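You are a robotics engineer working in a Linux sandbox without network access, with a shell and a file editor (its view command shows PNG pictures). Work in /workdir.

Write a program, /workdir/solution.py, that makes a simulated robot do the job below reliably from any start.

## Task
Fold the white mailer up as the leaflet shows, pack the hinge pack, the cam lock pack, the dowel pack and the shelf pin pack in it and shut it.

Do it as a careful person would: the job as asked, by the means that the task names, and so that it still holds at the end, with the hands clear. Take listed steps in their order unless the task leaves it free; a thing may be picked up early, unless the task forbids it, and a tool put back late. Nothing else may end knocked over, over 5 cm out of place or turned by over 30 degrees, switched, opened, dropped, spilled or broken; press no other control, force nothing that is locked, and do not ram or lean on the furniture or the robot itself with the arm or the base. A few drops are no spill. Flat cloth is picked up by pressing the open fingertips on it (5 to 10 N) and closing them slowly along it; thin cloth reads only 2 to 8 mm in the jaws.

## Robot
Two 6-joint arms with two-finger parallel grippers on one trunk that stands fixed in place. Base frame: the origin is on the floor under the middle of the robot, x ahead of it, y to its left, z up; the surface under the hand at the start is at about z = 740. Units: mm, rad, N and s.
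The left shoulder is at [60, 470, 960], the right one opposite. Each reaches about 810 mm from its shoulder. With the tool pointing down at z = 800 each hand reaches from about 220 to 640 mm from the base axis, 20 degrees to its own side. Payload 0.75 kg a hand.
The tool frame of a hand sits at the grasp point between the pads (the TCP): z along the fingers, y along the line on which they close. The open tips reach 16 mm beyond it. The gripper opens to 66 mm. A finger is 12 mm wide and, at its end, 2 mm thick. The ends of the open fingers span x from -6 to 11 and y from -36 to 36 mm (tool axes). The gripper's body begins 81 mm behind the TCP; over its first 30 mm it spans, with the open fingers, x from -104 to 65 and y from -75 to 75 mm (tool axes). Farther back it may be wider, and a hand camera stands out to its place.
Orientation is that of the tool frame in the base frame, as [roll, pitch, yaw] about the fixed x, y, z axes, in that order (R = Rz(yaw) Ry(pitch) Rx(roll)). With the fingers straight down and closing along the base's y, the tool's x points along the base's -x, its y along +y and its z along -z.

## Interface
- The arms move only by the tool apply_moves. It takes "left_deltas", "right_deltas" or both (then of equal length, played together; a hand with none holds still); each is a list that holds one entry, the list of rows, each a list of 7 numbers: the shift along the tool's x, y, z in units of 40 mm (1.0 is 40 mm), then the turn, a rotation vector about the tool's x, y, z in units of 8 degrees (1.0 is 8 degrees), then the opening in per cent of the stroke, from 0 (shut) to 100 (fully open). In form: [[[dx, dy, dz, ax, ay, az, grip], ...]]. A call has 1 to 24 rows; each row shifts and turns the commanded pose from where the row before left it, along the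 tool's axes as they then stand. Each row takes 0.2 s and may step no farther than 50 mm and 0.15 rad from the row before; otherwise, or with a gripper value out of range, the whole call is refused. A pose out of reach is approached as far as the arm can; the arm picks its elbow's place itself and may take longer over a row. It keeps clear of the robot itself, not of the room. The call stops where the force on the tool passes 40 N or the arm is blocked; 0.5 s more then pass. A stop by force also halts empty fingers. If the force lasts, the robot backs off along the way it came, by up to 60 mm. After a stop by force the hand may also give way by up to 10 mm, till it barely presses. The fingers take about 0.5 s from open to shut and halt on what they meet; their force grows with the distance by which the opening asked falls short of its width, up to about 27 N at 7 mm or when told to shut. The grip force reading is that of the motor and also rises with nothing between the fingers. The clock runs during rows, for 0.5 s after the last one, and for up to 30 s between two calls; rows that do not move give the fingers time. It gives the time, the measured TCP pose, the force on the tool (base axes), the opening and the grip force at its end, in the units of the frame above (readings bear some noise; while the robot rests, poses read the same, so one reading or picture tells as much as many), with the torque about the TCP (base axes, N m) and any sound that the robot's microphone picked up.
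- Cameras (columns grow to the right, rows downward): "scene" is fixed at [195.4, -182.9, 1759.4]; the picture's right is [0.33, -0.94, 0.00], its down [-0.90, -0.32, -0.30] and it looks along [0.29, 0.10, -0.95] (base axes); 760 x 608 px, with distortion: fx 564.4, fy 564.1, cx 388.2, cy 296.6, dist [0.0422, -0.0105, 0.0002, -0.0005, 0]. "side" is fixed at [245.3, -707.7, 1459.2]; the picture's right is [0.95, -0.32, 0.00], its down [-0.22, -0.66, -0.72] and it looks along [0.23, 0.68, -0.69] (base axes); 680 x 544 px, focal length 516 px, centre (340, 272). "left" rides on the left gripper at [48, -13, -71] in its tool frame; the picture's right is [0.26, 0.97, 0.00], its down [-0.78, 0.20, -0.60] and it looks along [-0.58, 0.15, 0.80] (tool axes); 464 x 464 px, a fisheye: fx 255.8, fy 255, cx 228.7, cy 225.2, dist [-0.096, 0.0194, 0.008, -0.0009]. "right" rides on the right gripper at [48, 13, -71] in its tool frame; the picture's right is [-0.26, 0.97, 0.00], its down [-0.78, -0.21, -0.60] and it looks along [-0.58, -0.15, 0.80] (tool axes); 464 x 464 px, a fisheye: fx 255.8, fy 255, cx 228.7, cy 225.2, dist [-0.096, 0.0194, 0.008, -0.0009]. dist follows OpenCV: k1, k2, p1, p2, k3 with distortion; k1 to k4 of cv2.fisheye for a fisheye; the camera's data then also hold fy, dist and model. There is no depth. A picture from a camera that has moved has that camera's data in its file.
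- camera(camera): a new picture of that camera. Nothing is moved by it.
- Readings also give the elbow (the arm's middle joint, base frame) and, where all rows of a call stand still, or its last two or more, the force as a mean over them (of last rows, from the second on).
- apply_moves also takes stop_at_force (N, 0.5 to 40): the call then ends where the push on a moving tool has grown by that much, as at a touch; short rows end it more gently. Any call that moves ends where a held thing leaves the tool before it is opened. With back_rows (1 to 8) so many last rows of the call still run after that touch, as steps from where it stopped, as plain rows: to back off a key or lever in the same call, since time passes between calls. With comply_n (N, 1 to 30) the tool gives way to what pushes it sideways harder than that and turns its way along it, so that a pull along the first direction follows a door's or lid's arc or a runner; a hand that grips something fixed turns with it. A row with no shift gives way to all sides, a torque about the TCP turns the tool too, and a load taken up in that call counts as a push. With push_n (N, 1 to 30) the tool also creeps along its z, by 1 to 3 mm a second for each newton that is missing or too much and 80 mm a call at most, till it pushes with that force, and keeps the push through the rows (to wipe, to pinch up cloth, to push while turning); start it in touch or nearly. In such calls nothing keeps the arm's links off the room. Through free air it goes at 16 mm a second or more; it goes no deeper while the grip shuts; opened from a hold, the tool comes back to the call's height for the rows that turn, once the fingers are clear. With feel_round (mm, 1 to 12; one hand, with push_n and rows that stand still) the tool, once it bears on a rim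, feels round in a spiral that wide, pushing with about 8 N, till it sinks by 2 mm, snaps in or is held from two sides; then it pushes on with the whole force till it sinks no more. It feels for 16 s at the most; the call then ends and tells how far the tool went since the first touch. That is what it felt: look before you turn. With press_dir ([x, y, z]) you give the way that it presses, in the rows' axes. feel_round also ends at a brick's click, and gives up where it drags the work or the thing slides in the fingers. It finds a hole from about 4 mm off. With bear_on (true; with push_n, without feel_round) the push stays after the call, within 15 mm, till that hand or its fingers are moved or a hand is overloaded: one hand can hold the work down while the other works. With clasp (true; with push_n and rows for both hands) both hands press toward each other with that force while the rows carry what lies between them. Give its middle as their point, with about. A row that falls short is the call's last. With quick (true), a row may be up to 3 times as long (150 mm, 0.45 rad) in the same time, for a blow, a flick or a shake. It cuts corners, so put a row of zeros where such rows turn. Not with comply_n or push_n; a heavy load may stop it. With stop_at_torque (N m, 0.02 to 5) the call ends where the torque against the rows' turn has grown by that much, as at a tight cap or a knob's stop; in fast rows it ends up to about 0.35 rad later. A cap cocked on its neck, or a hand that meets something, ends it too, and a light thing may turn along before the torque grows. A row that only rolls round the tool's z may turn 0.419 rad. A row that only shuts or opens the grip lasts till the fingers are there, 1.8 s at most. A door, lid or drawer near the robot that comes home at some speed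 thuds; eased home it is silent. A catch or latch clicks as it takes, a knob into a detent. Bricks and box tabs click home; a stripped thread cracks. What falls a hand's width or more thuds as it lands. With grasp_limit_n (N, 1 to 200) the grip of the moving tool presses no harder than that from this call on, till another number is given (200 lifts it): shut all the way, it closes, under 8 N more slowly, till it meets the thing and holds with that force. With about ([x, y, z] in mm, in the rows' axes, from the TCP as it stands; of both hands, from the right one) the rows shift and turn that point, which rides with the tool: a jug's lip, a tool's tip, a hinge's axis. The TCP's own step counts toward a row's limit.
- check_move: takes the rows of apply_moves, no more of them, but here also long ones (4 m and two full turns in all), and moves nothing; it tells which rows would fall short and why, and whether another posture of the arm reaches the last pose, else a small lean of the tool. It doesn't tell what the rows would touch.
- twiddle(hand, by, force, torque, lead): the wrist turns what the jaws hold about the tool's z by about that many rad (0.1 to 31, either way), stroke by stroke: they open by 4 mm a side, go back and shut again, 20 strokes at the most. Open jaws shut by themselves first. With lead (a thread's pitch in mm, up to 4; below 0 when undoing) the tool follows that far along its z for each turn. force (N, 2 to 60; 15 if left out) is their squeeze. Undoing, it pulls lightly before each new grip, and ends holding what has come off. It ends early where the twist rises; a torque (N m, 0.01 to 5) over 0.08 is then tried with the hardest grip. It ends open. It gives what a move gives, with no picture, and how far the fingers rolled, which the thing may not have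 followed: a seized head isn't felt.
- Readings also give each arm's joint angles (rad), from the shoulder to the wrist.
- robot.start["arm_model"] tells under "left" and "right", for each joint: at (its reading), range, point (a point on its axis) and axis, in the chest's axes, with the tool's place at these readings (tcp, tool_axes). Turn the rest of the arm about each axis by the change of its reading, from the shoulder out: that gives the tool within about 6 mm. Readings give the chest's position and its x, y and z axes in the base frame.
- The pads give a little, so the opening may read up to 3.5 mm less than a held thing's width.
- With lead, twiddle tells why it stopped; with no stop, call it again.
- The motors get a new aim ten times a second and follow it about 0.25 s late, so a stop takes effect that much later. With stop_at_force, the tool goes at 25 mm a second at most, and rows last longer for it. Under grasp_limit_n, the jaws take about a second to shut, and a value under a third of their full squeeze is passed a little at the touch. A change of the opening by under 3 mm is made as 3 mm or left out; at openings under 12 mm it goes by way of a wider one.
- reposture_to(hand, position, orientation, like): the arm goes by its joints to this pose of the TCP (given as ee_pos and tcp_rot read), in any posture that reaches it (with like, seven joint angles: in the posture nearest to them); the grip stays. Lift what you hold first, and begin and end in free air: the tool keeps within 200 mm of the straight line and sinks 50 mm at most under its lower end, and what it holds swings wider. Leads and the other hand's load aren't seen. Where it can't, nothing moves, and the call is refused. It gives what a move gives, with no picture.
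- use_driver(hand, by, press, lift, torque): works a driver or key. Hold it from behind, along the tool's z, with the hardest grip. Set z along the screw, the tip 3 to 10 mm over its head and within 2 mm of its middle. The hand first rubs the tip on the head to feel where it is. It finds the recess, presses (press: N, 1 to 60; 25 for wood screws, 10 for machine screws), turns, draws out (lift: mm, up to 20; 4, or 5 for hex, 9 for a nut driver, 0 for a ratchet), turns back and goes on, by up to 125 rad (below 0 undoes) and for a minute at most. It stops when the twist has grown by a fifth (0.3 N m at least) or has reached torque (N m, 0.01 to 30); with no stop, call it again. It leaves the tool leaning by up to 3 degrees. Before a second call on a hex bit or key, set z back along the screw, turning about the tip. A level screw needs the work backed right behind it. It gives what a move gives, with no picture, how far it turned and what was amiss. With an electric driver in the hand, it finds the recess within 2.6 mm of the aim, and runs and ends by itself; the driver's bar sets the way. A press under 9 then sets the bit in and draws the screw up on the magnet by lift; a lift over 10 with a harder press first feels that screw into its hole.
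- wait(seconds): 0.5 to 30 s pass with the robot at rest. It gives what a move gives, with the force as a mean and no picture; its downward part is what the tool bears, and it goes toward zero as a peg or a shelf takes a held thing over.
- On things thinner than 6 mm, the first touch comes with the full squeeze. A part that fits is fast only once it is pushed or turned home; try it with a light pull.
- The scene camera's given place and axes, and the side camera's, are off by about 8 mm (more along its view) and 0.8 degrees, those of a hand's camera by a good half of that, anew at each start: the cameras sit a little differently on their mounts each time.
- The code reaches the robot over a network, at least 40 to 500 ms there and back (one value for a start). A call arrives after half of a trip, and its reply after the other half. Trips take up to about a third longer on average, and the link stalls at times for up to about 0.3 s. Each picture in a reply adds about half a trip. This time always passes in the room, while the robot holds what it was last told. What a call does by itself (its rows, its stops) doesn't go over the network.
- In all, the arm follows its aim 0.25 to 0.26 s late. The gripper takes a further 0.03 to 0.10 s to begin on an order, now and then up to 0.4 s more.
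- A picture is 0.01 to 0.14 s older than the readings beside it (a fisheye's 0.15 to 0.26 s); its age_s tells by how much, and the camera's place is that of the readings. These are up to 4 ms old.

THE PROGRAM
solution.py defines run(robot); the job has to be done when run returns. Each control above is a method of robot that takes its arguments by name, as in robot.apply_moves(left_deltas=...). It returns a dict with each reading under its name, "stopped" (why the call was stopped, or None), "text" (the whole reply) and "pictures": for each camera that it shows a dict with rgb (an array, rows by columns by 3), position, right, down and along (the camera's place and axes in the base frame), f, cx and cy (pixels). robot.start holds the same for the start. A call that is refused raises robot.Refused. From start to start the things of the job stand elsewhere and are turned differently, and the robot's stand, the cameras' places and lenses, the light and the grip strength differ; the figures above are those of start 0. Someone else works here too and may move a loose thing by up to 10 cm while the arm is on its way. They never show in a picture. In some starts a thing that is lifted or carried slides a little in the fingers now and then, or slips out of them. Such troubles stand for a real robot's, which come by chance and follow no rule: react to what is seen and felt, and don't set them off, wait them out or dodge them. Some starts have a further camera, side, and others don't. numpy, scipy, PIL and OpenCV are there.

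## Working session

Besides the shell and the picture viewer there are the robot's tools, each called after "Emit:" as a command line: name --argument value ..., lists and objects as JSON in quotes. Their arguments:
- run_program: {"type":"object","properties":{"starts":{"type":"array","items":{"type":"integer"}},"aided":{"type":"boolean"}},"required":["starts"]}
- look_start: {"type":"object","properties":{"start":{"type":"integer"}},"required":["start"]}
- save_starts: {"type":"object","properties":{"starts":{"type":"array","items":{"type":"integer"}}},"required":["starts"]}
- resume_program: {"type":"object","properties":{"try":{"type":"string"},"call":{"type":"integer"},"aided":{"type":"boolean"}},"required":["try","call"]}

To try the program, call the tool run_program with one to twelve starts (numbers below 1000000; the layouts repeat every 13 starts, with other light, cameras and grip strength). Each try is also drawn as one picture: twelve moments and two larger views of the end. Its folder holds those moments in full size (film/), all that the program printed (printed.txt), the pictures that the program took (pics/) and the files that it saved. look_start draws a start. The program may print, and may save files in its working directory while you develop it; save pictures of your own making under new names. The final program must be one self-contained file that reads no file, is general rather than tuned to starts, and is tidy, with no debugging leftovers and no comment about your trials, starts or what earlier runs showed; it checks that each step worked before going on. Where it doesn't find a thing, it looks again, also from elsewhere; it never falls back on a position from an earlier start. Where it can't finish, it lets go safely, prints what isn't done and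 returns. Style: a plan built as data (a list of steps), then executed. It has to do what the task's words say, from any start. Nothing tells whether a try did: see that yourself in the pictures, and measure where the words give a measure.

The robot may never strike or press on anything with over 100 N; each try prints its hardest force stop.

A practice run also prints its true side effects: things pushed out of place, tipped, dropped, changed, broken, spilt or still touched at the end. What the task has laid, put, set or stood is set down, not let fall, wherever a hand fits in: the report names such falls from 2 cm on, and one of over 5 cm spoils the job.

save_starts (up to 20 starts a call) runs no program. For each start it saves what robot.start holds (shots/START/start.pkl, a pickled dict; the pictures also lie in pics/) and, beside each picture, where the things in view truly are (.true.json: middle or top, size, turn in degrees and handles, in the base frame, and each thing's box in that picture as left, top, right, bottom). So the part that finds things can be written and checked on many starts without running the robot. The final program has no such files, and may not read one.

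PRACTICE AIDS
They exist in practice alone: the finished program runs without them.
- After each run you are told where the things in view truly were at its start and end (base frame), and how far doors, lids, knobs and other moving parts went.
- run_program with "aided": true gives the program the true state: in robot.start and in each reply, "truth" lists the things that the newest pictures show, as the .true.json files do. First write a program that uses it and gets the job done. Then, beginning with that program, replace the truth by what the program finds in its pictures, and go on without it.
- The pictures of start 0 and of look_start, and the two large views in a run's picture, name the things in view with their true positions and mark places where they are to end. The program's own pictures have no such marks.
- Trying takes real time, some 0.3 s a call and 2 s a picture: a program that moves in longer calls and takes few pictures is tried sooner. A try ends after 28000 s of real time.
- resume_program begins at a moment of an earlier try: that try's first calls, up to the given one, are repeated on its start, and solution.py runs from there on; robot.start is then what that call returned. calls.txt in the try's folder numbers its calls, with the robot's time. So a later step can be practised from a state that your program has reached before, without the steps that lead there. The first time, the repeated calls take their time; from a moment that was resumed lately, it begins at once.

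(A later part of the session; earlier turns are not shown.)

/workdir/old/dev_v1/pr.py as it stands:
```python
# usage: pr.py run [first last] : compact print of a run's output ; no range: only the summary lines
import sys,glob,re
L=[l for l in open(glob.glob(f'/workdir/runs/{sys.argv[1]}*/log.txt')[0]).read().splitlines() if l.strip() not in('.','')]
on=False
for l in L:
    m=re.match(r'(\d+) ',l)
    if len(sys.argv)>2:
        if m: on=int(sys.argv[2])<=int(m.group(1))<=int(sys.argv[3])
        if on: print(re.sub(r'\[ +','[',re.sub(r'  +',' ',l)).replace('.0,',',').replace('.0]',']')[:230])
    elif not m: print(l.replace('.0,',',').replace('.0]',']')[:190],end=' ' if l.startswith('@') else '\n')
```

Emit:
run_program --starts '[0,4,6,8,10,2,14,16]' --aided true

```text
start 0: the program ran to its end; ended at 1130 s after 401 calls; force stops 0; side effects: none; picture: runs/069_start0/film.png
truly, at the start (base frame, mm): white mailer middle [339.0, -84.0, 741.0], turned -121.0 degrees; hinge pack middle [683.0, 164.0, 751.0], turned 13.0 degrees; white mailer inside top [342.0, -86.0, 743.0], turned -121.0 degrees; cam lock pack middle [479.0, 331.0, 749.0], turned 121.0 degrees; dowel pack middle [385.0, -405.0, 749.0], turned -13.0 degrees; shelf pin pack middle [567.0, -364.0, 748.0], turned 8.0 degrees; white mailer left front ear middle [329.0, 62.0, 741.0], turned to -0.0 degrees (shut 90.0, open 0.0); white mailer left outer wall middle [406.0, 25.0, 741.0], turned to -0.0 degrees (shut 90.0, open 0.0); white mailer left wall top middle [423.0, 53.0, 741.0], turned to 0.0 degrees (shut 90.0, open 0.0); white mailer left inner wall middle [440.0, 81.0, 741.0], turned to 0.0 degrees (shut 90.0, open 0.0); white mailer front wall middle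 [266.0, -39.0, 741.0], turned to 0.0 degrees (shut 90.0, open 0.0); white mailer right back ear middle [348.0, -231.0, 741.0], turned to 0.0 degrees (shut 90.0, open 0.0); white mailer left back ear middle [474.0, -26.0, 741.0], turned to 0.0 degrees (shut 90.0, open 0.0); white mailer right outer wall middle [272.0, -193.0, 741.0], turned to -0.0 degrees (shut 90.0, open 0.0); white mailer right lid wing middle [428.0, -266.0, 741.0], turned to 0.0 degrees (shut 90.0, open 0.0); white mailer back wall middle [412.0, -129.0, 741.0], turned to -0.0 degrees (shut 90.0, open 0.0)
truly, at the end (base frame, mm): white mailer middle [365.0, 6.0, 741.0], turned -89.0 degrees; hinge pack middle [368.0, 32.0, 754.0], turned 0.0 degrees; cam lock pack middle [365.0, -27.0, 752.0], turned 0.0 degrees; dowel pack middle [367.0, 30.0, 774.0], turned 180.0 degrees; shelf pin pack middle [368.0, -24.0, 769.0], turned 1.0 degrees; white mailer right wall top middle [366.0, -90.0, 801.0], turned to 87.9 degrees (shut 90.0, open 0.0); white mailer left wall top middle [364.0, 101.0, 801.0], turned to 88.2 degrees (shut 90.0, open 0.0); white mailer right outer wall middle [366.0, -93.0, 771.0], turned to 89.5 degrees (shut 90.0, open 0.0); white mailer left outer wall middle [364.0, 104.0, 771.0], turned to 89.5 degrees (shut 90.0, open 0.0); white mailer right front ear middle [334.0, -90.0, 770.0], turned to 89.5 degrees (shut 90.0, open 0.0); white mailer left front ear middle [332.0, 100.0, 770.0], turned to 89.5 degrees (shut 90.0, open 0.0); white mailer right inner wall middle [366.0, -86.0, 772.0], turned to 91.4 degrees (shut 90.0, open 0.0); white mailer left inner wall middle [364.0, 97.0, 772.0], turned to 91.1 degrees (shut 90.0, open 0.0); white mailer left lid wing middle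 [364.0, 91.0, 777.0], turned to 94.7 degrees (shut 90.0, open 0.0); white mailer right lid wing middle [366.0, -78.0, 777.0], turned to 99.2 degrees (shut 90.0, open 0.0); white mailer left back ear middle [395.0, 101.0, 769.0], turned to 89.5 degrees (shut 90.0, open 0.0)
truly, parts that move: white mailer left front ear turns from 90 (shut) to 0 (open) degrees: -0 at the start, -38.2 to 139.9 on the way, 89.5 at the end; white mailer left outer wall turns from 90 (shut) to 0 (open) degrees: -0 at the start, -0.2 to 90.5 on the way, 89.5 at the end; white mailer left wall top turns from 90 (shut) to 0 (open) degrees: 0 at the start, -0.9 to 96.2 on the way, 88.2 at the end; white mailer left inner wall turns from 90 (shut) to 0 (open) degrees: 0 at the start, 0 to 109.1 on the way, 91.1 at the end; white mailer front wall turns from 90 (shut) to 0 (open) degrees: 0 at the start, 0 to 143.9 on the way, 89.4 at the end; white mailer right back ear turns from 90 (shut) to 0 (open) degrees: 0 at the start, -1.1 to 133.1 on the way, 89.8 at the end; white mailer left back ear turns from 90 (shut) to 0 (open) degrees: 0 at the start, -8 to 136.6 on the way, 89.5 at the end; white mailer right outer wall turns from 90 (shut) to 0 (open) degrees: -0 at the start, -0 to 90.4 on the way, 89.5 at the end
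@18 press the lid shut: call 401, 1129 s, attempts 1

start 4: the program ran to its end; ended at 1211 s after 404 calls; force stops 0; side effects: none; picture: runs/069_start4/film.png
truly, at the start (base frame, mm): white mailer middle [330.0, 42.0, 741.0], turned -86.0 degrees; hinge pack middle [310.0, 368.0, 751.0], turned -146.0 degrees; white mailer inside top [334.0, 42.0, 743.0], turned -86.0 degrees; cam lock pack middle [442.0, 282.0, 749.0], turned 2.0 degrees; dowel pack middle [369.0, -250.0, 749.0], turned 126.0 degrees; shelf pin pack middle [506.0, -282.0, 748.0], turned -17.0 degrees; white mailer right front ear middle [254.0, -83.0, 741.0], turned to -0.0 degrees (shut 90.0, open 0.0); white mailer right outer wall middle [339.0, -86.0, 741.0], turned to -0.0 degrees (shut 90.0, open 0.0); white mailer right wall top middle [341.0, -118.0, 741.0], turned to 0.0 degrees (shut 90.0, open 0.0); white mailer right inner wall middle [343.0, -151.0, 741.0], turned to 0.0 degrees (shut 90.0, open 0.0); white mailer front wall middle [245.0, 36.0, 741.0], turned to 0.0 degrees (shut 90.0, open 0.0); white mailer right back ear middle [423.0, -72.0, 741.0], turned to 0.0 degrees (shut 90.0, open 0.0); white mailer back wall middle [416.0, 48.0, 741.0], turned to -0.0 degrees (shut 90.0, open 0.0); white mailer left back ear middle [406.0, 168.0, 741.0], turned to 0.0 degrees (shut 90.0, open 0.0); white mailer left lid wing middle [494.0, 162.0, 741.0], turned to 0.0 degrees (shut 90.0, open 0.0); white mailer left inner wall middle [317.0, 235.0, 741.0], turned to 0.0 degrees (shut 90.0, open 0.0)
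truly, at the end (base frame, mm): white mailer middle [367.0, 0.0, 741.0], turned -88.0 degrees; hinge pack middle [364.0, 28.0, 754.0], turned 1.0 degrees; white mailer inside top [371.0, 0.0, 743.0], turned -88.0 degrees; cam lock pack middle [366.0, -33.0, 752.0], turned -178.0 degrees; dowel pack middle [371.0, 27.0, 774.0], turned 1.0 degrees; shelf pin pack middle [374.0, -32.0, 769.0], turned 1.0 degrees; white mailer left wall top middle [365.0, 95.0, 801.0], turned to 89.7 degrees (shut 90.0, open 0.0); white mailer right wall top middle [370.0, -95.0, 801.0], turned to 90.2 degrees (shut 90.0, open 0.0); white mailer left outer wall middle [364.0, 98.0, 771.0], turned to 89.5 degrees (shut 90.0, open 0.0); white mailer left front ear middle [333.0, 94.0, 770.0], turned to 89.5 degrees (shut 90.0, open 0.0); white mailer right outer wall middle [370.0, -99.0, 771.0], turned to 89.5 degrees (shut 90.0, open 0.0); white mailer right front ear middle [338.0, -96.0, 770.0], turned to 89.5 degrees (shut 90.0, open 0.0); white mailer left inner wall middle [365.0, 91.0, 772.0], turned to 89.6 degrees (shut 90.0, open 0.0); white mailer left lid wing middle [365.0, 85.0, 778.0], turned to 94.9 degrees (shut 90.0, open 0.0); white mailer right inner wall middle [370.0, -91.0, 771.0], turned to 89.1 degrees (shut 90.0, open 0.0); white mailer right lid wing middle [370.0, -85.0, 778.0], turned to 96.3 degrees (shut 90.0, open 0.0)
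truly, parts that move: white mailer right front ear turns from 90 (shut) to 0 (open) degrees: -0 at the start, -14.9 to 136.5 on the way, 89.5 at the end; white mailer right outer wall turns from 90 (shut) to 0 (open) degrees: -0 at the start, -0 to 90.4 on the way, 89.5 at the end; white mailer right wall top turns from 90 (shut) to 0 (open) degrees: 0 at the start, 0 to 99.1 on the way, 90.2 at the end; white mailer right inner wall turns from 90 (shut) to 0 (open) degrees: 0 at the start, 0 to 109.7 on the way, 89.1 at the end; white mailer front wall turns from 90 (shut) to 0 (open) degrees: 0 at the start, 0 to 142 on the way, 89.4 at the end; white mailer right back ear turns from 90 (shut) to 0 (open) degrees: 0 at the start, -1.2 to 132.6 on the way, 89.5 at the end; white mailer back wall turns from 90 (shut) to 0 (open) degrees: -0 at the start, -0 to 91.3 on the way, 91 at the end; white mailer left back ear turns from 90 (shut) to 0 (open) degrees: 0 at the start, -8 to 132.4 on the way, 89.5 at the end
@18 press the lid shut: call 404, 1209 s, attempts 1

start 6: the program ran to its end; ended at 1193 s after 401 calls; force stops 0; side effects: none; picture: runs/069_start6/film.png
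truly, at the start (base frame, mm): white mailer middle [357.0, -32.0, 741.0], turned -115.0 degrees; hinge pack middle [526.0, 344.0, 751.0], turned -166.0 degrees; white mailer inside top [361.0, -34.0, 743.0], turned -115.0 degrees; cam lock pack middle [401.0, 339.0, 749.0], turned 7.0 degrees; dowel pack middle [488.0, -304.0, 749.0], turned -102.0 degrees; shelf pin pack middle [260.0, -329.0, 748.0], turned 141.0 degrees; white mailer right back ear middle [382.0, -177.0, 741.0], turned to 0.0 degrees (shut 90.0, open 0.0); white mailer right outer wall middle [302.0, -148.0, 741.0], turned to -0.0 degrees (shut 90.0, open 0.0); white mailer right wall top middle [288.0, -178.0, 741.0], turned to 0.0 degrees (shut 90.0, open 0.0); white mailer right lid wing middle [465.0, -204.0, 741.0], turned to 0.0 degrees (shut 90.0, open 0.0); white mailer right inner wall middle [274.0, -207.0, 741.0], turned to 0.0 degrees (shut 90.0, open 0.0); white mailer left front ear middle [332.0, 112.0, 741.0], turned to -0.0 degrees (shut 90.0, open 0.0); white mailer back wall middle [435.0, -69.0, 741.0], turned to -0.0 degrees (shut 90.0, open 0.0); white mailer left outer wall middle [412.0, 83.0, 741.0], turned to -0.0 degrees (shut 90.0, open 0.0); white mailer left wall top middle [426.0, 113.0, 741.0], turned to 0.0 degrees (shut 90.0, open 0.0); white mailer left inner wall middle [440.0, 142.0, 741.0], turned to 0.0 degrees (shut 90.0, open 0.0)
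truly, at the end (base frame, mm): white mailer middle [366.0, 4.0, 741.0], turned -89.0 degrees; hinge pack middle [367.0, 33.0, 754.0], turned -178.0 degrees; white mailer inside top [370.0, 4.0, 743.0], turned -89.0 degrees; cam lock pack middle [369.0, -27.0, 752.0], turned -179.0 degrees; dowel pack middle [368.0, 34.0, 774.0], turned 2.0 degrees; shelf pin pack middle [368.0, -27.0, 769.0], turned 1.0 degrees; white mailer left wall top middle [364.0, 99.0, 801.0], turned to 88.5 degrees (shut 90.0, open 0.0); white mailer right wall top middle [367.0, -91.0, 801.0], turned to 90.1 degrees (shut 90.0, open 0.0); white mailer left outer wall middle [364.0, 103.0, 771.0], turned to 89.5 degrees (shut 90.0, open 0.0); white mailer right outer wall middle [367.0, -94.0, 771.0], turned to 89.5 degrees (shut 90.0, open 0.0); white mailer right front ear middle [335.0, -92.0, 770.0], turned to 89.5 degrees (shut 90.0, open 0.0); white mailer left front ear middle [332.0, 99.0, 770.0], turned to 89.5 degrees (shut 90.0, open 0.0); white mailer left inner wall middle [364.0, 96.0, 772.0], turned to 90.8 degrees (shut 90.0, open 0.0); white mailer right inner wall middle [367.0, -87.0, 771.0], turned to 89.2 degrees (shut 90.0, open 0.0); white mailer left lid wing middle [364.0, 89.0, 778.0], turned to 95.5 degrees (shut 90.0, open 0.0); white mailer right lid wing middle [367.0, -81.0, 778.0], turned to 95.9 degrees (shut 90.0, open 0.0)
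truly, parts that move: white mailer right back ear turns from 90 (shut) to 0 (open) degrees: 0 at the start, -1.1 to 132.6 on the way, 89.5 at the end; white mailer right outer wall turns from 90 (shut) to 0 (open) degrees: -0 at the start, -0 to 90.4 on the way, 89.5 at the end; white mailer right wall top turns from 90 (shut) to 0 (open) degrees: 0 at the start, 0 to 99.1 on the way, 90.1 at the end; white mailer right lid wing turns from 90 (shut) to 0 (open) degrees: 0 at the start, 0 to 162.6 on the way, 95.9 at the end; white mailer right inner wall turns from 90 (shut) to 0 (open) degrees: 0 at the start, 0 to 109.5 on the way, 89.2 at the end; white mailer left front ear turns from 90 (shut) to 0 (open) degrees: -0 at the start, -37.4 to 138.9 on the way, 89.5 at the end; white mailer back wall turns from 90 (shut) to 0 (open) degrees: -0 at the start, -0 to 91.1 on the way, 90.9 at the end; white mailer left outer wall turns from 90 (shut) to 0 (open) degrees: -0 at the start, -0.2 to 90.4 on the way, 89.5 at the end
@18 press the lid shut: call 401, 1191 s, attempts 1

start 8: the program ran to its end; ended at 1155 s after 443 calls; force stops 0; side effects: none; picture: runs/069_start8/film.png
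truly, at the start (base frame, mm): white mailer middle [311.0, 79.0, 741.0], turned -127.0 degrees; hinge pack middle [431.0, 451.0, 751.0], turned -54.0 degrees; white mailer inside top [314.0, 77.0, 743.0], turned -127.0 degrees; cam lock pack middle [458.0, 341.0, 749.0], turned 115.0 degrees; dowel pack middle [369.0, -223.0, 749.0], turned 82.0 degrees; shelf pin pack middle [522.0, -258.0, 748.0], turned 5.0 degrees; white mailer right back ear middle [307.0, -67.0, 741.0], turned to 0.0 degrees (shut 90.0, open 0.0); white mailer right lid wing middle [383.0, -110.0, 741.0], turned to 0.0 degrees (shut 90.0, open 0.0); white mailer back wall middle [380.0, 28.0, 741.0], turned to -0.0 degrees (shut 90.0, open 0.0); white mailer lid middle [447.0, -22.0, 741.0], turned to -0.0 degrees (shut 90.0, open 0.0); white mailer right outer wall middle [234.0, -24.0, 741.0], turned to -0.0 degrees (shut 90.0, open 0.0); white mailer right wall top middle [215.0, -50.0, 741.0], turned to 0.0 degrees (shut 90.0, open 0.0); white mailer right inner wall middle [195.0, -76.0, 741.0], turned to 0.0 degrees (shut 90.0, open 0.0); white mailer tuck flap middle [512.0, -70.0, 741.0], turned to -0.0 degrees (shut 90.0, open 0.0); white mailer right front ear middle [171.0, 33.0, 741.0], turned to -0.0 degrees (shut 90.0, open 0.0); white mailer left front ear middle [314.0, 226.0, 741.0], turned to -0.0 degrees (shut 90.0, open 0.0)
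truly, at the end (base frame, mm): white mailer middle [361.0, 4.0, 741.0], turned -83.0 degrees; hinge pack middle [355.0, 32.0, 754.0], turned -174.0 degrees; white mailer inside top [364.0, 4.0, 743.0], turned -83.0 degrees; cam lock pack middle [359.0, -26.0, 752.0], turned 8.0 degrees; dowel pack middle [358.0, 32.0, 774.0], turned -173.0 degrees; shelf pin pack middle [362.0, -24.0, 769.0], turned 8.0 degrees; white mailer right wall top middle [371.0, -91.0, 801.0], turned to 88.2 degrees (shut 90.0, open 0.0); white mailer right lid wing middle [369.0, -79.0, 819.0], turned to 99.0 degrees (shut 90.0, open 0.0); white mailer left lid wing middle [350.0, 88.0, 819.0], turned to 96.1 degrees (shut 90.0, open 0.0); white mailer left wall top middle [350.0, 98.0, 801.0], turned to 89.6 degrees (shut 90.0, open 0.0); white mailer right outer wall middle [372.0, -94.0, 771.0], turned to 89.5 degrees (shut 90.0, open 0.0); white mailer right front ear middle [340.0, -94.0, 769.0], turned to 89.5 degrees (shut 90.0, open 0.0); white mailer left outer wall middle [349.0, 102.0, 771.0], turned to 89.5 degrees (shut 90.0, open 0.0); white mailer left front ear middle [319.0, 95.0, 769.0], turned to 89.5 degrees (shut 90.0, open 0.0); white mailer right inner wall middle [371.0, -87.0, 772.0], turned to 91.1 degrees (shut 90.0, open 0.0); white mailer left inner wall middle [350.0, 95.0, 772.0], turned to 89.7 degrees (shut 90.0, open 0.0)
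truly, parts that move: white mailer right back ear turns from 90 (shut) to 0 (open) degrees: 0 at the start, -1 to 135.1 on the way, 89.5 at the end; white mailer right lid wing turns from 90 (shut) to 0 (open) degrees: 0 at the start, -0.3 to 168.5 on the way, 99 at the end; white mailer back wall turns from 90 (shut) to 0 (open) degrees: -0 at the start, -0 to 91.3 on the way, 90.9 at the end; white mailer lid turns from 90 (shut) to 0 (open) degrees: -0 at the start, -0 to 83.2 on the way, 49.9 at the end; white mailer right outer wall turns from 90 (shut) to 0 (open) degrees: -0 at the start, -0 to 90.4 on the way, 89.5 at the end; white mailer right wall top turns from 90 (shut) to 0 (open) degrees: 0 at the start, 0 to 97.9 on the way, 88.2 at the end; white mailer right inner wall turns from 90 (shut) to 0 (open) degrees: 0 at the start, 0 to 109.4 on the way, 91.1 at the end; white mailer tuck flap turns from 90 (shut) to 0 (open) degrees: -0 at the start, -0 to 98.4 on the way, 55.3 at the end
UNFINISHED at 17 tuck the lid in it did not work in 4 attempts

start 10: the program ran to its end; ended at 1197 s after 401 calls; force stops 0; side effects: none; picture: runs/069_start10/film.png
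truly, at the start (base frame, mm): white mailer middle [369.0, 10.0, 741.0], turned -57.0 degrees; hinge pack middle [669.0, 235.0, 751.0], turned -156.0 degrees; white mailer inside top [372.0, 12.0, 743.0], turned -57.0 degrees; cam lock pack middle [550.0, 311.0, 749.0], turned -87.0 degrees; dowel pack middle [435.0, -266.0, 749.0], turned 14.0 degrees; shelf pin pack middle [444.0, -342.0, 748.0], turned -43.0 degrees; white mailer left back ear middle [375.0, 156.0, 741.0], turned to 0.0 degrees (shut 90.0, open 0.0); white mailer left lid wing middle [454.0, 194.0, 741.0], turned to 0.0 degrees (shut 90.0, open 0.0); white mailer left outer wall middle [300.0, 118.0, 741.0], turned to -0.0 degrees (shut 90.0, open 0.0); white mailer left wall top middle [282.0, 145.0, 741.0], turned to 0.0 degrees (shut 90.0, open 0.0); white mailer right front ear middle [362.0, -137.0, 741.0], turned to -0.0 degrees (shut 90.0, open 0.0); white mailer left inner wall middle [264.0, 172.0, 741.0], turned to 0.0 degrees (shut 90.0, open 0.0); white mailer back wall middle [441.0, 56.0, 741.0], turned to -0.0 degrees (shut 90.0, open 0.0); white mailer front wall middle [297.0, -36.0, 741.0], turned to 0.0 degrees (shut 90.0, open 0.0); white mailer right outer wall middle [438.0, -98.0, 741.0], turned to -0.0 degrees (shut 90.0, open 0.0); white mailer lid middle [512.0, 102.0, 741.0], turned to -0.0 degrees (shut 90.0, open 0.0)
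truly, at the end (base frame, mm): white mailer middle [364.0, 2.0, 741.0], turned -88.0 degrees; hinge pack middle [367.0, 29.0, 754.0], turned -178.0 degrees; white mailer inside top [368.0, 2.0, 743.0], turned -88.0 degrees; cam lock pack middle [368.0, -31.0, 752.0], turned -179.0 degrees; dowel pack middle [365.0, 26.0, 774.0], turned 2.0 degrees; shelf pin pack middle [370.0, -31.0, 769.0], turned -178.0 degrees; white mailer left wall top middle [361.0, 97.0, 801.0], turned to 89.7 degrees (shut 90.0, open 0.0); white mailer right wall top middle [367.0, -93.0, 800.0], turned to 90.6 degrees (shut 90.0, open 0.0); white mailer left outer wall middle [361.0, 100.0, 771.0], turned to 89.5 degrees (shut 90.0, open 0.0); white mailer right outer wall middle [367.0, -97.0, 771.0], turned to 89.5 degrees (shut 90.0, open 0.0); white mailer left inner wall middle [361.0, 93.0, 772.0], turned to 89.6 degrees (shut 90.0, open 0.0); white mailer right front ear middle [335.0, -94.0, 770.0], turned to 89.5 degrees (shut 90.0, open 0.0); white mailer left lid wing middle [361.0, 87.0, 777.0], turned to 95.3 degrees (shut 90.0, open 0.0); white mailer right inner wall middle [367.0, -90.0, 771.0], turned to 88.7 degrees (shut 90.0, open 0.0); white mailer right lid wing middle [367.0, -83.0, 777.0], turned to 94.4 degrees (shut 90.0, open 0.0); white mailer right back ear middle [398.0, -92.0, 769.0], turned to 89.5 degrees (shut 90.0, open 0.0)
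truly, parts that move: white mailer left back ear turns from 90 (shut) to 0 (open) degrees: 0 at the start, -7 to 134.3 on the way, 89.5 at the end; white mailer left lid wing turns from 90 (shut) to 0 (open) degrees: 0 at the start, 0 to 161.5 on the way, 95.3 at the end; white mailer left outer wall turns from 90 (shut) to 0 (open) degrees: -0 at the start, -0.3 to 90.5 on the way, 89.5 at the end; white mailer left wall top turns from 90 (shut) to 0 (open) degrees: 0 at the start, -0.8 to 98.1 on the way, 89.7 at the end; white mailer right front ear turns from 90 (shut) to 0 (open) degrees: -0 at the start, -18.2 to 137.7 on the way, 89.5 at the end; white mailer left inner wall turns from 90 (shut) to 0 (open) degrees: 0 at the start, 0 to 109.6 on the way, 89.6 at the end; white mailer back wall turns from 90 (shut) to 0 (open) degrees: -0 at the start, -0 to 91.3 on the way, 91 at the end; white mailer front wall turns from 90 (shut) to 0 (open) degrees: 0 at the start, 0 to 142.9 on the way, 89.4 at the end
@18 press the lid shut: call 401, 1195 s, attempts 1

start 2: the program ran to its end; ended at 1241 s after 412 calls; force stops 0; side effects: none; picture: runs/069_start2/film.png
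truly, at the start (base frame, mm): white mailer middle [353.0, 53.0, 741.0], turned -97.0 degrees; hinge pack middle [400.0, 411.0, 751.0], turned 124.0 degrees; white mailer inside top [357.0, 52.0, 743.0], turned -97.0 degrees; cam lock pack middle [542.0, 285.0, 749.0], turned 39.0 degrees; dowel pack middle [350.0, -240.0, 749.0], turned 116.0 degrees; shelf pin pack middle [462.0, -212.0, 748.0], turned 41.0 degrees; white mailer right wall top middle [334.0, -107.0, 741.0], turned to 0.0 degrees (shut 90.0, open 0.0); white mailer right outer wall middle [338.0, -74.0, 741.0], turned to -0.0 degrees (shut 90.0, open 0.0); white mailer right inner wall middle [330.0, -139.0, 741.0], turned to 0.0 degrees (shut 90.0, open 0.0); white mailer right back ear middle [423.0, -76.0, 741.0], turned to 0.0 degrees (shut 90.0, open 0.0); white mailer right front ear middle [255.0, -56.0, 741.0], turned to -0.0 degrees (shut 90.0, open 0.0); white mailer left wall top middle [371.0, 213.0, 741.0], turned to 0.0 degrees (shut 90.0, open 0.0); white mailer left outer wall middle [367.0, 180.0, 741.0], turned to -0.0 degrees (shut 90.0, open 0.0); white mailer left inner wall middle [375.0, 245.0, 741.0], turned to 0.0 degrees (shut 90.0, open 0.0); white mailer left front ear middle [282.0, 182.0, 741.0], turned to -0.0 degrees (shut 90.0, open 0.0); white mailer left back ear middle [451.0, 162.0, 741.0], turned to 0.0 degrees (shut 90.0, open 0.0)
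truly, at the end (base frame, mm): white mailer middle [373.0, 6.0, 741.0], turned -89.0 degrees; hinge pack middle [375.0, 34.0, 754.0], turned 1.0 degrees; white mailer inside top [377.0, 6.0, 743.0], turned -89.0 degrees; cam lock pack middle [378.0, -26.0, 752.0], turned 0.0 degrees; white mailer right wall top middle [375.0, -89.0, 801.0], turned to 83.5 degrees (shut 90.0, open 0.0); white mailer left wall top middle [371.0, 101.0, 801.0], turned to 88.4 degrees (shut 90.0, open 0.0); white mailer right outer wall middle [376.0, -92.0, 771.0], turned to 89.6 degrees (shut 90.0, open 0.0); white mailer left outer wall middle [371.0, 105.0, 771.0], turned to 89.5 degrees (shut 90.0, open 0.0); white mailer left front ear middle [339.0, 100.0, 770.0], turned to 89.5 degrees (shut 90.0, open 0.0); white mailer right inner wall middle [375.0, -85.0, 772.0], turned to 95.7 degrees (shut 90.0, open 0.0); white mailer left inner wall middle [371.0, 97.0, 772.0], turned to 90.9 degrees (shut 90.0, open 0.0); white mailer left lid wing middle [372.0, 92.0, 777.0], turned to 92.0 degrees (shut 90.0, open 0.0); white mailer right lid wing middle [376.0, -78.0, 777.0], turned to 96.7 degrees (shut 90.0, open 0.0); white mailer right back ear middle [406.0, -88.0, 769.0], turned to 89.5 degrees (shut 90.0, open 0.0); white mailer left back ear middle [402.0, 102.0, 769.0], turned to 89.5 degrees (shut 90.0, open 0.0); white mailer lid middle [374.0, 6.0, 799.0], turned to 90.8 degrees (shut 90.0, open 0.0)
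truly, parts that move: white mailer right wall top turns from 90 (shut) to 0 (open) degrees: 0 at the start, 0 to 98 on the way, 83.5 at the end; white mailer right outer wall turns from 90 (shut) to 0 (open) degrees: -0 at the start, -0 to 90.4 on the way, 89.6 at the end; white mailer right inner wall turns from 90 (shut) to 0 (open) degrees: 0 at the start, 0 to 108.9 on the way, 95.7 at the end; white mailer right back ear turns from 90 (shut) to 0 (open) degrees: 0 at the start, -1.1 to 136.7 on the way, 89.5 at the end; white mailer right front ear turns from 90 (shut) to 0 (open) degrees: -0 at the start, -20.5 to 136.4 on the way, 89.5 at the end; white mailer left wall top turns from 90 (shut) to 0 (open) degrees: 0 at the start, -0.8 to 98.5 on the way, 88.4 at the end; white mailer left outer wall turns from 90 (shut) to 0 (open) degrees: -0 at the start, -0.3 to 90.4 on the way, 89.5 at the end; white mailer left inner wall turns from 90 (shut) to 0 (open) degrees: 0 at the start, 0 to 111.8 on the way, 90.9 at the end
@18 press the lid shut: call 412, 1239 s, attempts 2

start 14: the program ran to its end; ended at 1200 s after 433 calls; force stops 0; side effects: none; picture: runs/069_start14/film.png
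truly, at the start (base frame, mm): white mailer middle [302.0, 1.0, 741.0], turned -111.0 degrees; hinge pack middle [290.0, 371.0, 751.0], turned -83.0 degrees; white mailer inside top [306.0, 0.0, 743.0], turned -111.0 degrees; cam lock pack middle [456.0, 302.0, 749.0], turned 85.0 degrees; dowel pack middle [433.0, -359.0, 749.0], turned 56.0 degrees; shelf pin pack middle [510.0, -232.0, 748.0], turned -66.0 degrees; white mailer left inner wall middle [372.0, 181.0, 741.0], turned to 0.0 degrees (shut 90.0, open 0.0); white mailer left wall top middle [361.0, 151.0, 741.0], turned to 0.0 degrees (shut 90.0, open 0.0); white mailer right back ear middle [337.0, -141.0, 741.0], turned to 0.0 degrees (shut 90.0, open 0.0); white mailer left outer wall middle [349.0, 120.0, 741.0], turned to -0.0 degrees (shut 90.0, open 0.0); white mailer right outer wall middle [256.0, -118.0, 741.0], turned to -0.0 degrees (shut 90.0, open 0.0); white mailer right wall top middle [244.0, -149.0, 741.0], turned to 0.0 degrees (shut 90.0, open 0.0); white mailer left front ear middle [267.0, 144.0, 741.0], turned to -0.0 degrees (shut 90.0, open 0.0); white mailer right inner wall middle [232.0, -179.0, 741.0], turned to 0.0 degrees (shut 90.0, open 0.0); white mailer right lid wing middle [422.0, -162.0, 741.0], turned to 0.0 degrees (shut 90.0, open 0.0); white mailer left back ear middle [425.0, 82.0, 741.0], turned to 0.0 degrees (shut 90.0, open 0.0)
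truly, at the end (base frame, mm): white mailer middle [370.0, 3.0, 741.0], turned -89.0 degrees; hinge pack middle [370.0, 32.0, 754.0], turned -179.0 degrees; white mailer inside top [374.0, 3.0, 743.0], turned -89.0 degrees; cam lock pack middle [371.0, -27.0, 752.0], turned 1.0 degrees; dowel pack middle [372.0, 33.0, 774.0], turned -180.0 degrees; shelf pin pack middle [366.0, -24.0, 769.0], turned -179.0 degrees; white mailer right wall top middle [371.0, -92.0, 801.0], turned to 87.1 degrees (shut 90.0, open 0.0); white mailer left wall top middle [369.0, 99.0, 801.0], turned to 89.2 degrees (shut 90.0, open 0.0); white mailer right outer wall middle [371.0, -95.0, 771.0], turned to 89.5 degrees (shut 90.0, open 0.0); white mailer right front ear middle [339.0, -92.0, 770.0], turned to 89.5 degrees (shut 90.0, open 0.0); white mailer left outer wall middle [368.0, 102.0, 771.0], turned to 89.5 degrees (shut 90.0, open 0.0); white mailer left front ear middle [337.0, 98.0, 770.0], turned to 89.5 degrees (shut 90.0, open 0.0); white mailer right inner wall middle [371.0, -88.0, 772.0], turned to 92.2 degrees (shut 90.0, open 0.0); white mailer right lid wing middle [371.0, -82.0, 778.0], turned to 95.6 degrees (shut 90.0, open 0.0); white mailer left inner wall middle [369.0, 95.0, 772.0], turned to 90.1 degrees (shut 90.0, open 0.0); white mailer left lid wing middle [369.0, 88.0, 778.0], turned to 96.1 degrees (shut 90.0, open 0.0)
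truly, parts that move: white mailer left inner wall turns from 90 (shut) to 0 (open) degrees: 0 at the start, 0 to 110 on the way, 90.1 at the end; white mailer left wall top turns from 90 (shut) to 0 (open) degrees: 0 at the start, -0.7 to 98.2 on the way, 89.2 at the end; white mailer right back ear turns from 90 (shut) to 0 (open) degrees: 0 at the start, -1.1 to 133.2 on the way, 89.5 at the end; white mailer left outer wall turns from 90 (shut) to 0 (open) degrees: -0 at the start, -0.1 to 90.4 on the way, 89.5 at the end; white mailer right outer wall turns from 90 (shut) to 0 (open) degrees: -0 at the start, -0 to 90.4 on the way, 89.5 at the end; white mailer right wall top turns from 90 (shut) to 0 (open) degrees: 0 at the start, 0 to 99.1 on the way, 87.1 at the end; white mailer left front ear turns from 90 (shut) to 0 (open) degrees: -0 at the start, -38.3 to 137.2 on the way, 89.5 at the end; white mailer right inner wall turns from 90 (shut) to 0 (open) degrees: 0 at the start, 0 to 109.7 on the way, 92.2 at the end
@18 press the lid shut: call 433, 1199 s, attempts 1

start 16: the program ran to its end; ended at 942 s after 361 calls; force stops 1, the hardest at 40 N; side effects: none; picture: runs/069_start16/film.png
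truly, at the start (base frame, mm): white mailer middle [356.0, -56.0, 741.0], turned -76.0 degrees; hinge pack middle [509.0, 297.0, 751.0], turned -142.0 degrees; white mailer inside top [360.0, -55.0, 743.0], turned -76.0 degrees; cam lock pack middle [251.0, 288.0, 749.0], turned -109.0 degrees; dowel pack middle [251.0, -309.0, 749.0], turned 49.0 degrees; shelf pin pack middle [547.0, -317.0, 748.0], turned -9.0 degrees; white mailer right outer wall middle [386.0, -180.0, 741.0], turned to -0.0 degrees (shut 90.0, open 0.0); white mailer right wall top middle [394.0, -212.0, 741.0], turned to 0.0 degrees (shut 90.0, open 0.0); white mailer right inner wall middle [402.0, -243.0, 741.0], turned to 0.0 degrees (shut 90.0, open 0.0); white mailer right front ear middle [302.0, -192.0, 741.0], turned to -0.0 degrees (shut 90.0, open 0.0); white mailer right back ear middle [467.0, -152.0, 741.0], turned to 0.0 degrees (shut 90.0, open 0.0); white mailer front wall middle [272.0, -76.0, 741.0], turned to 0.0 degrees (shut 90.0, open 0.0); white mailer back wall middle [439.0, -35.0, 741.0], turned to -0.0 degrees (shut 90.0, open 0.0); white mailer right lid wing middle [548.0, -120.0, 741.0], turned to 0.0 degrees (shut 90.0, open 0.0); white mailer left wall top middle [317.0, 101.0, 741.0], turned to 0.0 degrees (shut 90.0, open 0.0); white mailer left inner wall middle [310.0, 132.0, 741.0], turned to 0.0 degrees (shut 90.0, open 0.0)
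truly, at the end (base frame, mm): white mailer middle [357.0, 91.0, 741.0], turned -87.0 degrees; hinge pack middle [519.0, 383.0, 751.0], turned -130.0 degrees; white mailer inside top [361.0, 91.0, 743.0], turned -87.0 degrees; cam lock pack middle [276.0, 421.0, 749.0], turned -139.0 degrees; dowel pack middle [277.0, -422.0, 749.0], turned 19.0 degrees; shelf pin pack middle [547.0, -317.0, 748.0], turned -9.0 degrees; white mailer right inner wall middle [366.0, -67.0, 789.0], turned to 21.4 degrees (shut 90.0, open 0.0); white mailer right wall top middle [366.0, -66.0, 757.0], turned to 56.8 degrees (shut 90.0, open 0.0); white mailer left lid wing middle [413.0, 203.0, 856.0], turned to 0.1 degrees (shut 90.0, open 0.0); white mailer right lid wing middle [424.0, -14.0, 856.0], turned to 0.4 degrees (shut 90.0, open 0.0); white mailer left wall top middle [352.0, 186.0, 801.0], turned to 89.1 degrees (shut 90.0, open 0.0); white mailer right outer wall middle [364.0, -36.0, 748.0], turned to 12.1 degrees (shut 90.0, open 0.0); white mailer right front ear middle [330.0, -10.0, 770.0], turned to 81.2 degrees (shut 90.0, open 0.0); white mailer left front ear middle [319.0, 184.0, 771.0], turned to 89.5 degrees (shut 90.0, open 0.0); white mailer left outer wall middle [352.0, 189.0, 771.0], turned to 89.5 degrees (shut 90.0, open 0.0); white mailer left inner wall middle [352.0, 182.0, 772.0], turned to 90.2 degrees (shut 90.0, open 0.0)
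truly, parts that move: white mailer right outer wall turns from 90 (shut) to 0 (open) degrees: -0 at the start, -0.2 to 90.4 on the way, 12.1 at the end; white mailer right wall top turns from 90 (shut) to 0 (open) degrees: 0 at the start, 0 to 107.7 on the way, 56.8 at the end; white mailer right inner wall turns from 90 (shut) to 0 (open) degrees: 0 at the start, 0 to 48.3 on the way, 21.4 at the end; white mailer right front ear turns from 90 (shut) to 0 (open) degrees: -0 at the start, -17.2 to 139.4 on the way, 81.2 at the end; white mailer right back ear turns from 90 (shut) to 0 (open) degrees: 0 at the start, -1.1 to 132.8 on the way, 76.7 at the end; white mailer front wall turns from 90 (shut) to 0 (open) degrees: 0 at the start, 0 to 142.6 on the way, 88 at the end; white mailer back wall turns from 90 (shut) to 0 (open) degrees: -0 at the start, -0 to 88.5 on the way, 88.4 at the end; white mailer right lid wing turns from 90 (shut) to 0 (open) degrees: 0 at the start, 0 to 1.3 on the way, 0.4 at the end
UNFINISHED at 9 roll the right side wall it did not work in 4 attempts
```

```bash
cd /workdir; python3 dev/pr.py '069_*' -b | cut -c1-200
```

```text
== 069_start0
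@18 press the lid shut: call 401, 1129 s, attempts 1
== 069_start10
@18 press the lid shut: call 401, 1195 s, attempts 1
== 069_start14
Trouble while trying to pack the cam lock pack: carry: stopped in row 21 (left hand): the held thing left the tool; the commanded pose is now the measured one.
@11 pack the cam lock pack: call 323, 885 s, attempts 2 h:IN(-28 1 91 l3 s0.73)T[370 32 754] c:IN(28 3 92 l3 s0.44)T[371 -27 752] d:(430 -361 56 s1.19)T[ 433 -359 749] s:(538 -341 -65 s1.17)T[ 541 -33
@18 press the lid shut: call 433, 1199 s, attempts 1
== 069_start16
Trouble while trying to roll the right side wall: down the inner wall: stopped in row 21 (right hand): the held thing left the tool; the commanded pose is now the measured one.
 [274] ['stopped in row 19 (right hand): the force on the tool passed its limit at 40 N (the readings are from after the stop); the commanded pose is now the measured one']
Trouble while trying to roll the right side wall: down the inner wall: stopped in row 19 (right hand): the force on the tool passed its limit at 40 N (the readings are from after the stop); the comman
Trouble while trying to roll the right side wall: behind the side flap: stopped in row 23 (left hand): the held thing left the tool; the commanded pose is now the measured one.
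Trouble while trying to roll the right side wall: the tabs did not click.
 see 353 c0.21 M(360 18 -88) off(3 -73 -0.8) front=88/88 back=85 lid=2/-2 rfe=90 rbe=88 ro=82 rt=51 ri=62/21!
 see 357 c0.65 M(346 89 -87) off(-11 -2 0.3) front=99/88! back=80 lid=5/-2 rfe=84 rbe=77 ro=12 rt=52 ri=75/21!
UNFINISHED at 9 roll the right side wall it did not work in 4 attempts
== 069_start2
@18 press the lid shut: call 412, 1239 s, attempts 2
== 069_start4
@18 press the lid shut: call 404, 1209 s, attempts 1
== 069_start6
@18 press the lid shut: call 401, 1191 s, attempts 1
== 069_start8
@14 fold the left wing: call 325, 894 s, attempts 2
UNFINISHED at 17 tuck the lid in it did not work in 4 attempts
```

```bash
cd /workdir; python3 dev/pr.py 069_start16 @8 48 | cut -c1-200
```

```text
== 069_start16
225 pinch the front wall | l [-52 -62 38] e[0 -3 1] F[-1 -2 4] o2 M[366 2 742] -88 t1 back=88 front=88 lbe=90 lfe=90 li=89 lo=90 lt=90 lid=8 rfe=81
226 lift the mailer | l [-51 -53 57] e[1 -2 0] F[-6 -5 0] o2 M[367 0 753] -89 t9 back=88 front=88 lbe=90 lfe=90 li=89 lo=90 lt=90 lid=8 rfe=81
227 under the side flap | r [184 -40 31] e[0 -2 -1] F[2 -2 2] o60 M[368 0 753] -89 t9 front=88 lbe=90 lfe=90 li=89 lo=90 lt=90 rfe=81
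228 set the mailer down | l [-52 -58 38] e[0 -2 1] F[1 -1 13] o2 M[368 2 742] -89 t0 front=90 lbe=90 lfe=90 li=89 lo=90 lt=90 rfe=81 ri=2 ro=5 rt=3
229 lift the side flap | r [76 -34 128] e[-3 -4 -1] F[4 -2 1] o60 M[368 2 742] -89 t0 front=89 lbe=90 lfe=90 li=89 lo=90 lt=90 rfe=89 ri=6 rt=7
231 ease off | r [249 -29 150] e[-1 1 0] F[-1 4 -2] o60 M[368 2 742] -89 t0 back=88 front=90 lbe=90 lfe=90 li=89 lo=90 lt=90 lid=8
233 behind the side flap | r [220 -8 37] e[0 0 -2] F[0 1 1] o50 M[368 2 742] -89 t0 back=88 front=90 lbe=90 lfe=90 li=89 lo=90 lt=90 ro=47
234 roll | r [114 -11 86] e[-3 -3 -2] F[4 -2 0] o49 M[368 2 742] -89 t0 front=90 lfe=90 li=89 lo=90 lt=90 rfe=90 ri=7 ro=90 rt=9
235 roll | r [92 -12 52] e[2 -4 -8] F[3 -1 3] o47 M[368 2 742] -89 t0 front=90 lfe=90 li=89 lo=90 lt=90 rbe=90 rfe=90 ri=10 ro=90 rt=89
237 off the front wall | l [-248 -29 153] e[2 1 3] F[3 4 -1] o40 M[368 2 741] -89 t0 back=88 front=90 lid=8 rbe=90 rfe=90 ri=9 ro=90 rt=90
 [238] ['stopped in row 21 (right hand): the held thing left the tool; the commanded pose is now the measured one']
238 down the inner wall | r [76 -6 14] e[0 0 0] F[1 0 1] o42 M[368 4 741] -89 t0 back=88 front=90 li=89 lid=8 rbe=89 rfe=89 ri=48 ro=89 rt=98
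Trouble while trying to roll the right side wall: down the inner wall: stopped in row 21 (right hand): the held thing left the tool; the commanded pose is now the measured one.
239 let go | l [-250 -30 152] e[0 1 0] F[0 0 0] o64 M[368 4 741] -89 t0 back=88 front=90 li=89 lid=8 rbe=89 rfe=89 ri=48 ro=89 rt=98
240 let go | r [76 -7 14] e[0 0 0] F[0 0 1] o66 M[367 17 741] -90 t0 back=88 front=90 lid=8 rbe=86 rfe=87 ri=24 ro=60 rt=57
241 draw back | l [-260 -33 169] e[1 0 1] F[0 0 -3] o64 M[367 17 741] -90 t0 back=88 front=90 lid=8 rbe=86 rfe=87 ri=24 ro=59 rt=57
242 draw back | l [-302 -40 227] e[0 -2 2] F[0 0 -3] o64 M[367 18 741] -90 t0 back=88 front=90 li=89 lid=8 rbe=86 rfe=87 ri=24 ro=59 rt=57
243 draw back | l [-252 -30 145] e[-2 0 -5] F[0 -1 2] o64 M[367 18 741] -90 t0 back=88 front=90 lid=8 rbe=86 rfe=87 ri=24 ro=58 rt=57
244 draw back | l [-253 -30 143] e[-3 0 -7] F[-1 1 -3] o64 M[367 19 741] -90 t0 back=88 front=90 lid=8 rbe=86 rfe=87 ri=24 ro=58 rt=57
246 draw back | r [77 -10 32] e[1 1 -2] F[-4 3 -2] o66 M[366 22 741] -90 t0 back=88 front=90 lid=8 rbe=86 rfe=87 ri=24 ro=56 rt=57
247 draw back | r [78 -23 102] e[1 1 0] F[0 -1 -2] o66 M[366 23 741] -91 t0 back=88 front=90 lid=8 rbe=85 rfe=87 ri=24 ro=51 rt=57
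248 draw back | r [251 -30 150] e[1 0 0] F[-4 2 0] o66 M[366 23 741] -91 t0 lbe=90 lfe=90 li=89 lo=90 lt=90 ri=24 ro=51 rt=57
249 draw back | r [250 -30 150] e[0 0 0] F[-1 3 0] o66 M[366 23 741] -91 t0 lbe=90 lfe=90 li=89 lo=90 lt=90 ri=24 ro=51 rt=57
 see 254 c0.58 M(366 23 -90) off(0 0 0.6) front=90 back=89 lid=7 rfe=85 rbe=95 ro=51/51 rt=49/57! ri=34/24!
256 pinch the front wall | l [-24 -59 35] e[0 0 -2] F[0 0 6] o2 M[364 23 744] -90 t2 back=88 front=90 lbe=90 lfe=90 li=89 lo=90 lt=90 lid=8 rfe=86
257 lift the mailer | l [-24 -58 45] e[0 -2 -3] F[-4 -3 1] o2 M[368 0 749] -90 t2 back=88 front=90 lbe=90 lfe=90 li=89 lo=90 lt=90 lid=8 rfe=86
258 set the mailer down | l [-25 -58 35] e[-1 1 -3] F[0 0 4] o2 M[370 1 745] -90 t3 back=88 front=90 lbe=90 lfe=90 li=89 lo=90 lt=90 lid=8 rfe=86
260 off the front wall | l [-250 -29 151] e[0 1 1] F[2 4 -1] o40 M[368 1 741] -90 t0 lfe=90 li=89 lo=90 lt=90 rfe=86 ri=24 ro=50 rt=57
 see 264 c0.59 M(368 1 -90) off(0 0 0.4) lid=7 rt=49/57! ri=34/24!
266 pinch the front wall | l [-54 -60 33] e[-2 -1 -5] F[-2 -2 5] o2 M[366 2 744] -89 t2 back=88 front=90 lbe=90 lfe=90 li=89 lo=90 lt=90 lid=8 rfe=86
267 bear down | l [-53 -58 34] e[-1 -2 -4] F[-1 -2 13] o2 M[365 0 741] -90 t0 back=88 front=90 lbe=90 lfe=90 li=89 lo=90 lt=90 lid=8 rfe=87
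269 behind the side flap | r [219 -9 37] e[0 -1 -3] F[0 0 2] o50 M[365 0 741] -90 t0 back=88 front=90 lbe=90 lfe=90 li=89 lo=90 lt=90 ri=24 ro=50 rt=57
270 roll | r [112 -13 85] e[-5 -5 -2] F[4 -3 0] o50 M[365 0 741] -90 t0 front=90 lfe=90 li=89 lo=90 lt=90 rfe=87 ri=24 ro=56 rt=60
271 roll | r [96 -12 61] e[6 -4 2] F[16 -8 21] o47 M[366 2 741] -89 t0 front=90 lfe=90 li=89 lo=90 lt=90 rbe=87 rfe=87 ro=56 rt=108
273 off the front wall | l [-248 -30 151] e[2 0 1] F[3 3 -1] o40 M[368 9 743] -89 t1 back=88 front=90 lid=8 rbe=86 rfe=87 ri=7 ro=55 rt=104
 [274] ['stopped in row 19 (right hand): the force on the tool passed its limit at 40 N (the readings are from after the stop); the commanded pose is now the measured one']
274 down the inner wall | r [67 0 62] e[0 0 0] F[-4 2 2] o42 M[380 32 741] -89 t0 back=88 front=90 lid=8 rbe=105 rfe=106 ri=40 ro=57 rt=76
Trouble while trying to roll the right side wall: down the inner wall: stopped in row 19 (right hand): the force on the tool passed its limit at 40 N (the readings are from after the stop); the comman
275 let go | l [-249 -29 151] e[-1 1 0] F[1 0 0] o64 M[380 32 741] -89 t0 back=88 front=90 lid=8 rbe=103 rfe=104 ri=40 ro=57 rt=76
276 let go | r [68 0 62] e[1 -1 0] F[0 0 2] o66 M[381 42 741] -90 t0 back=88 front=90 lid=8 rbe=95 rfe=94 ri=38 ro=57 rt=78
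277 draw back | l [-259 -31 168] e[1 1 1] F[0 -1 -3] o64 M[381 42 741] -90 t0 back=88 front=90 lid=8 rbe=93 rfe=90 ri=38 ro=57 rt=78
278 draw back | l [-301 -37 225] e[0 1 1] F[0 0 -3] o64 M[381 42 741] -90 t0 back=88 front=90 lid=8 rbe=91 rfe=88 ri=38 ro=57 rt=78
279 draw back | l [-253 -29 148] e[-3 1 -2] F[0 1 2] o64 M[381 42 741] -90 t0 back=88 front=90 lid=8 rbe=90 rfe=87 ri=37 ro=57 rt=78
280 draw back | l [-252 -29 147] e[-2 1 -3] F[-1 -2 1] o64 M[381 42 741] -90 t0 back=88 front=90 lid=8 rbe=90 rfe=87 ri=37 ro=57 rt=78
282 draw back | r [74 -4 79] e[5 0 -2] F[-5 3 -1] o66 M[380 42 741] -91 t0 back=88 front=90 lid=8 rbe=86 rfe=87 ri=26 ro=56 rt=72
283 draw back | r [80 -22 147] e[5 -2 -2] F[1 -1 -2] o66 M[380 42 741] -91 t0 lt=90 lid=8 rbe=85 rfe=87 ri=22 ro=51 rt=60
284 draw back | r [253 -33 150] e[3 -3 0] F[-2 2 -2] o66 M[380 42 741] -91 t0 lbe=90 lfe=90 li=89 lo=90 lt=90 ri=22 ro=51 rt=60
285 draw back | r [252 -30 150] e[2 0 0] F[-1 4 -2] o66 M[380 42 741] -91 t0 lbe=90 lfe=90 li=89 lo=90 lt=90 ri=22 ro=51 rt=60
```

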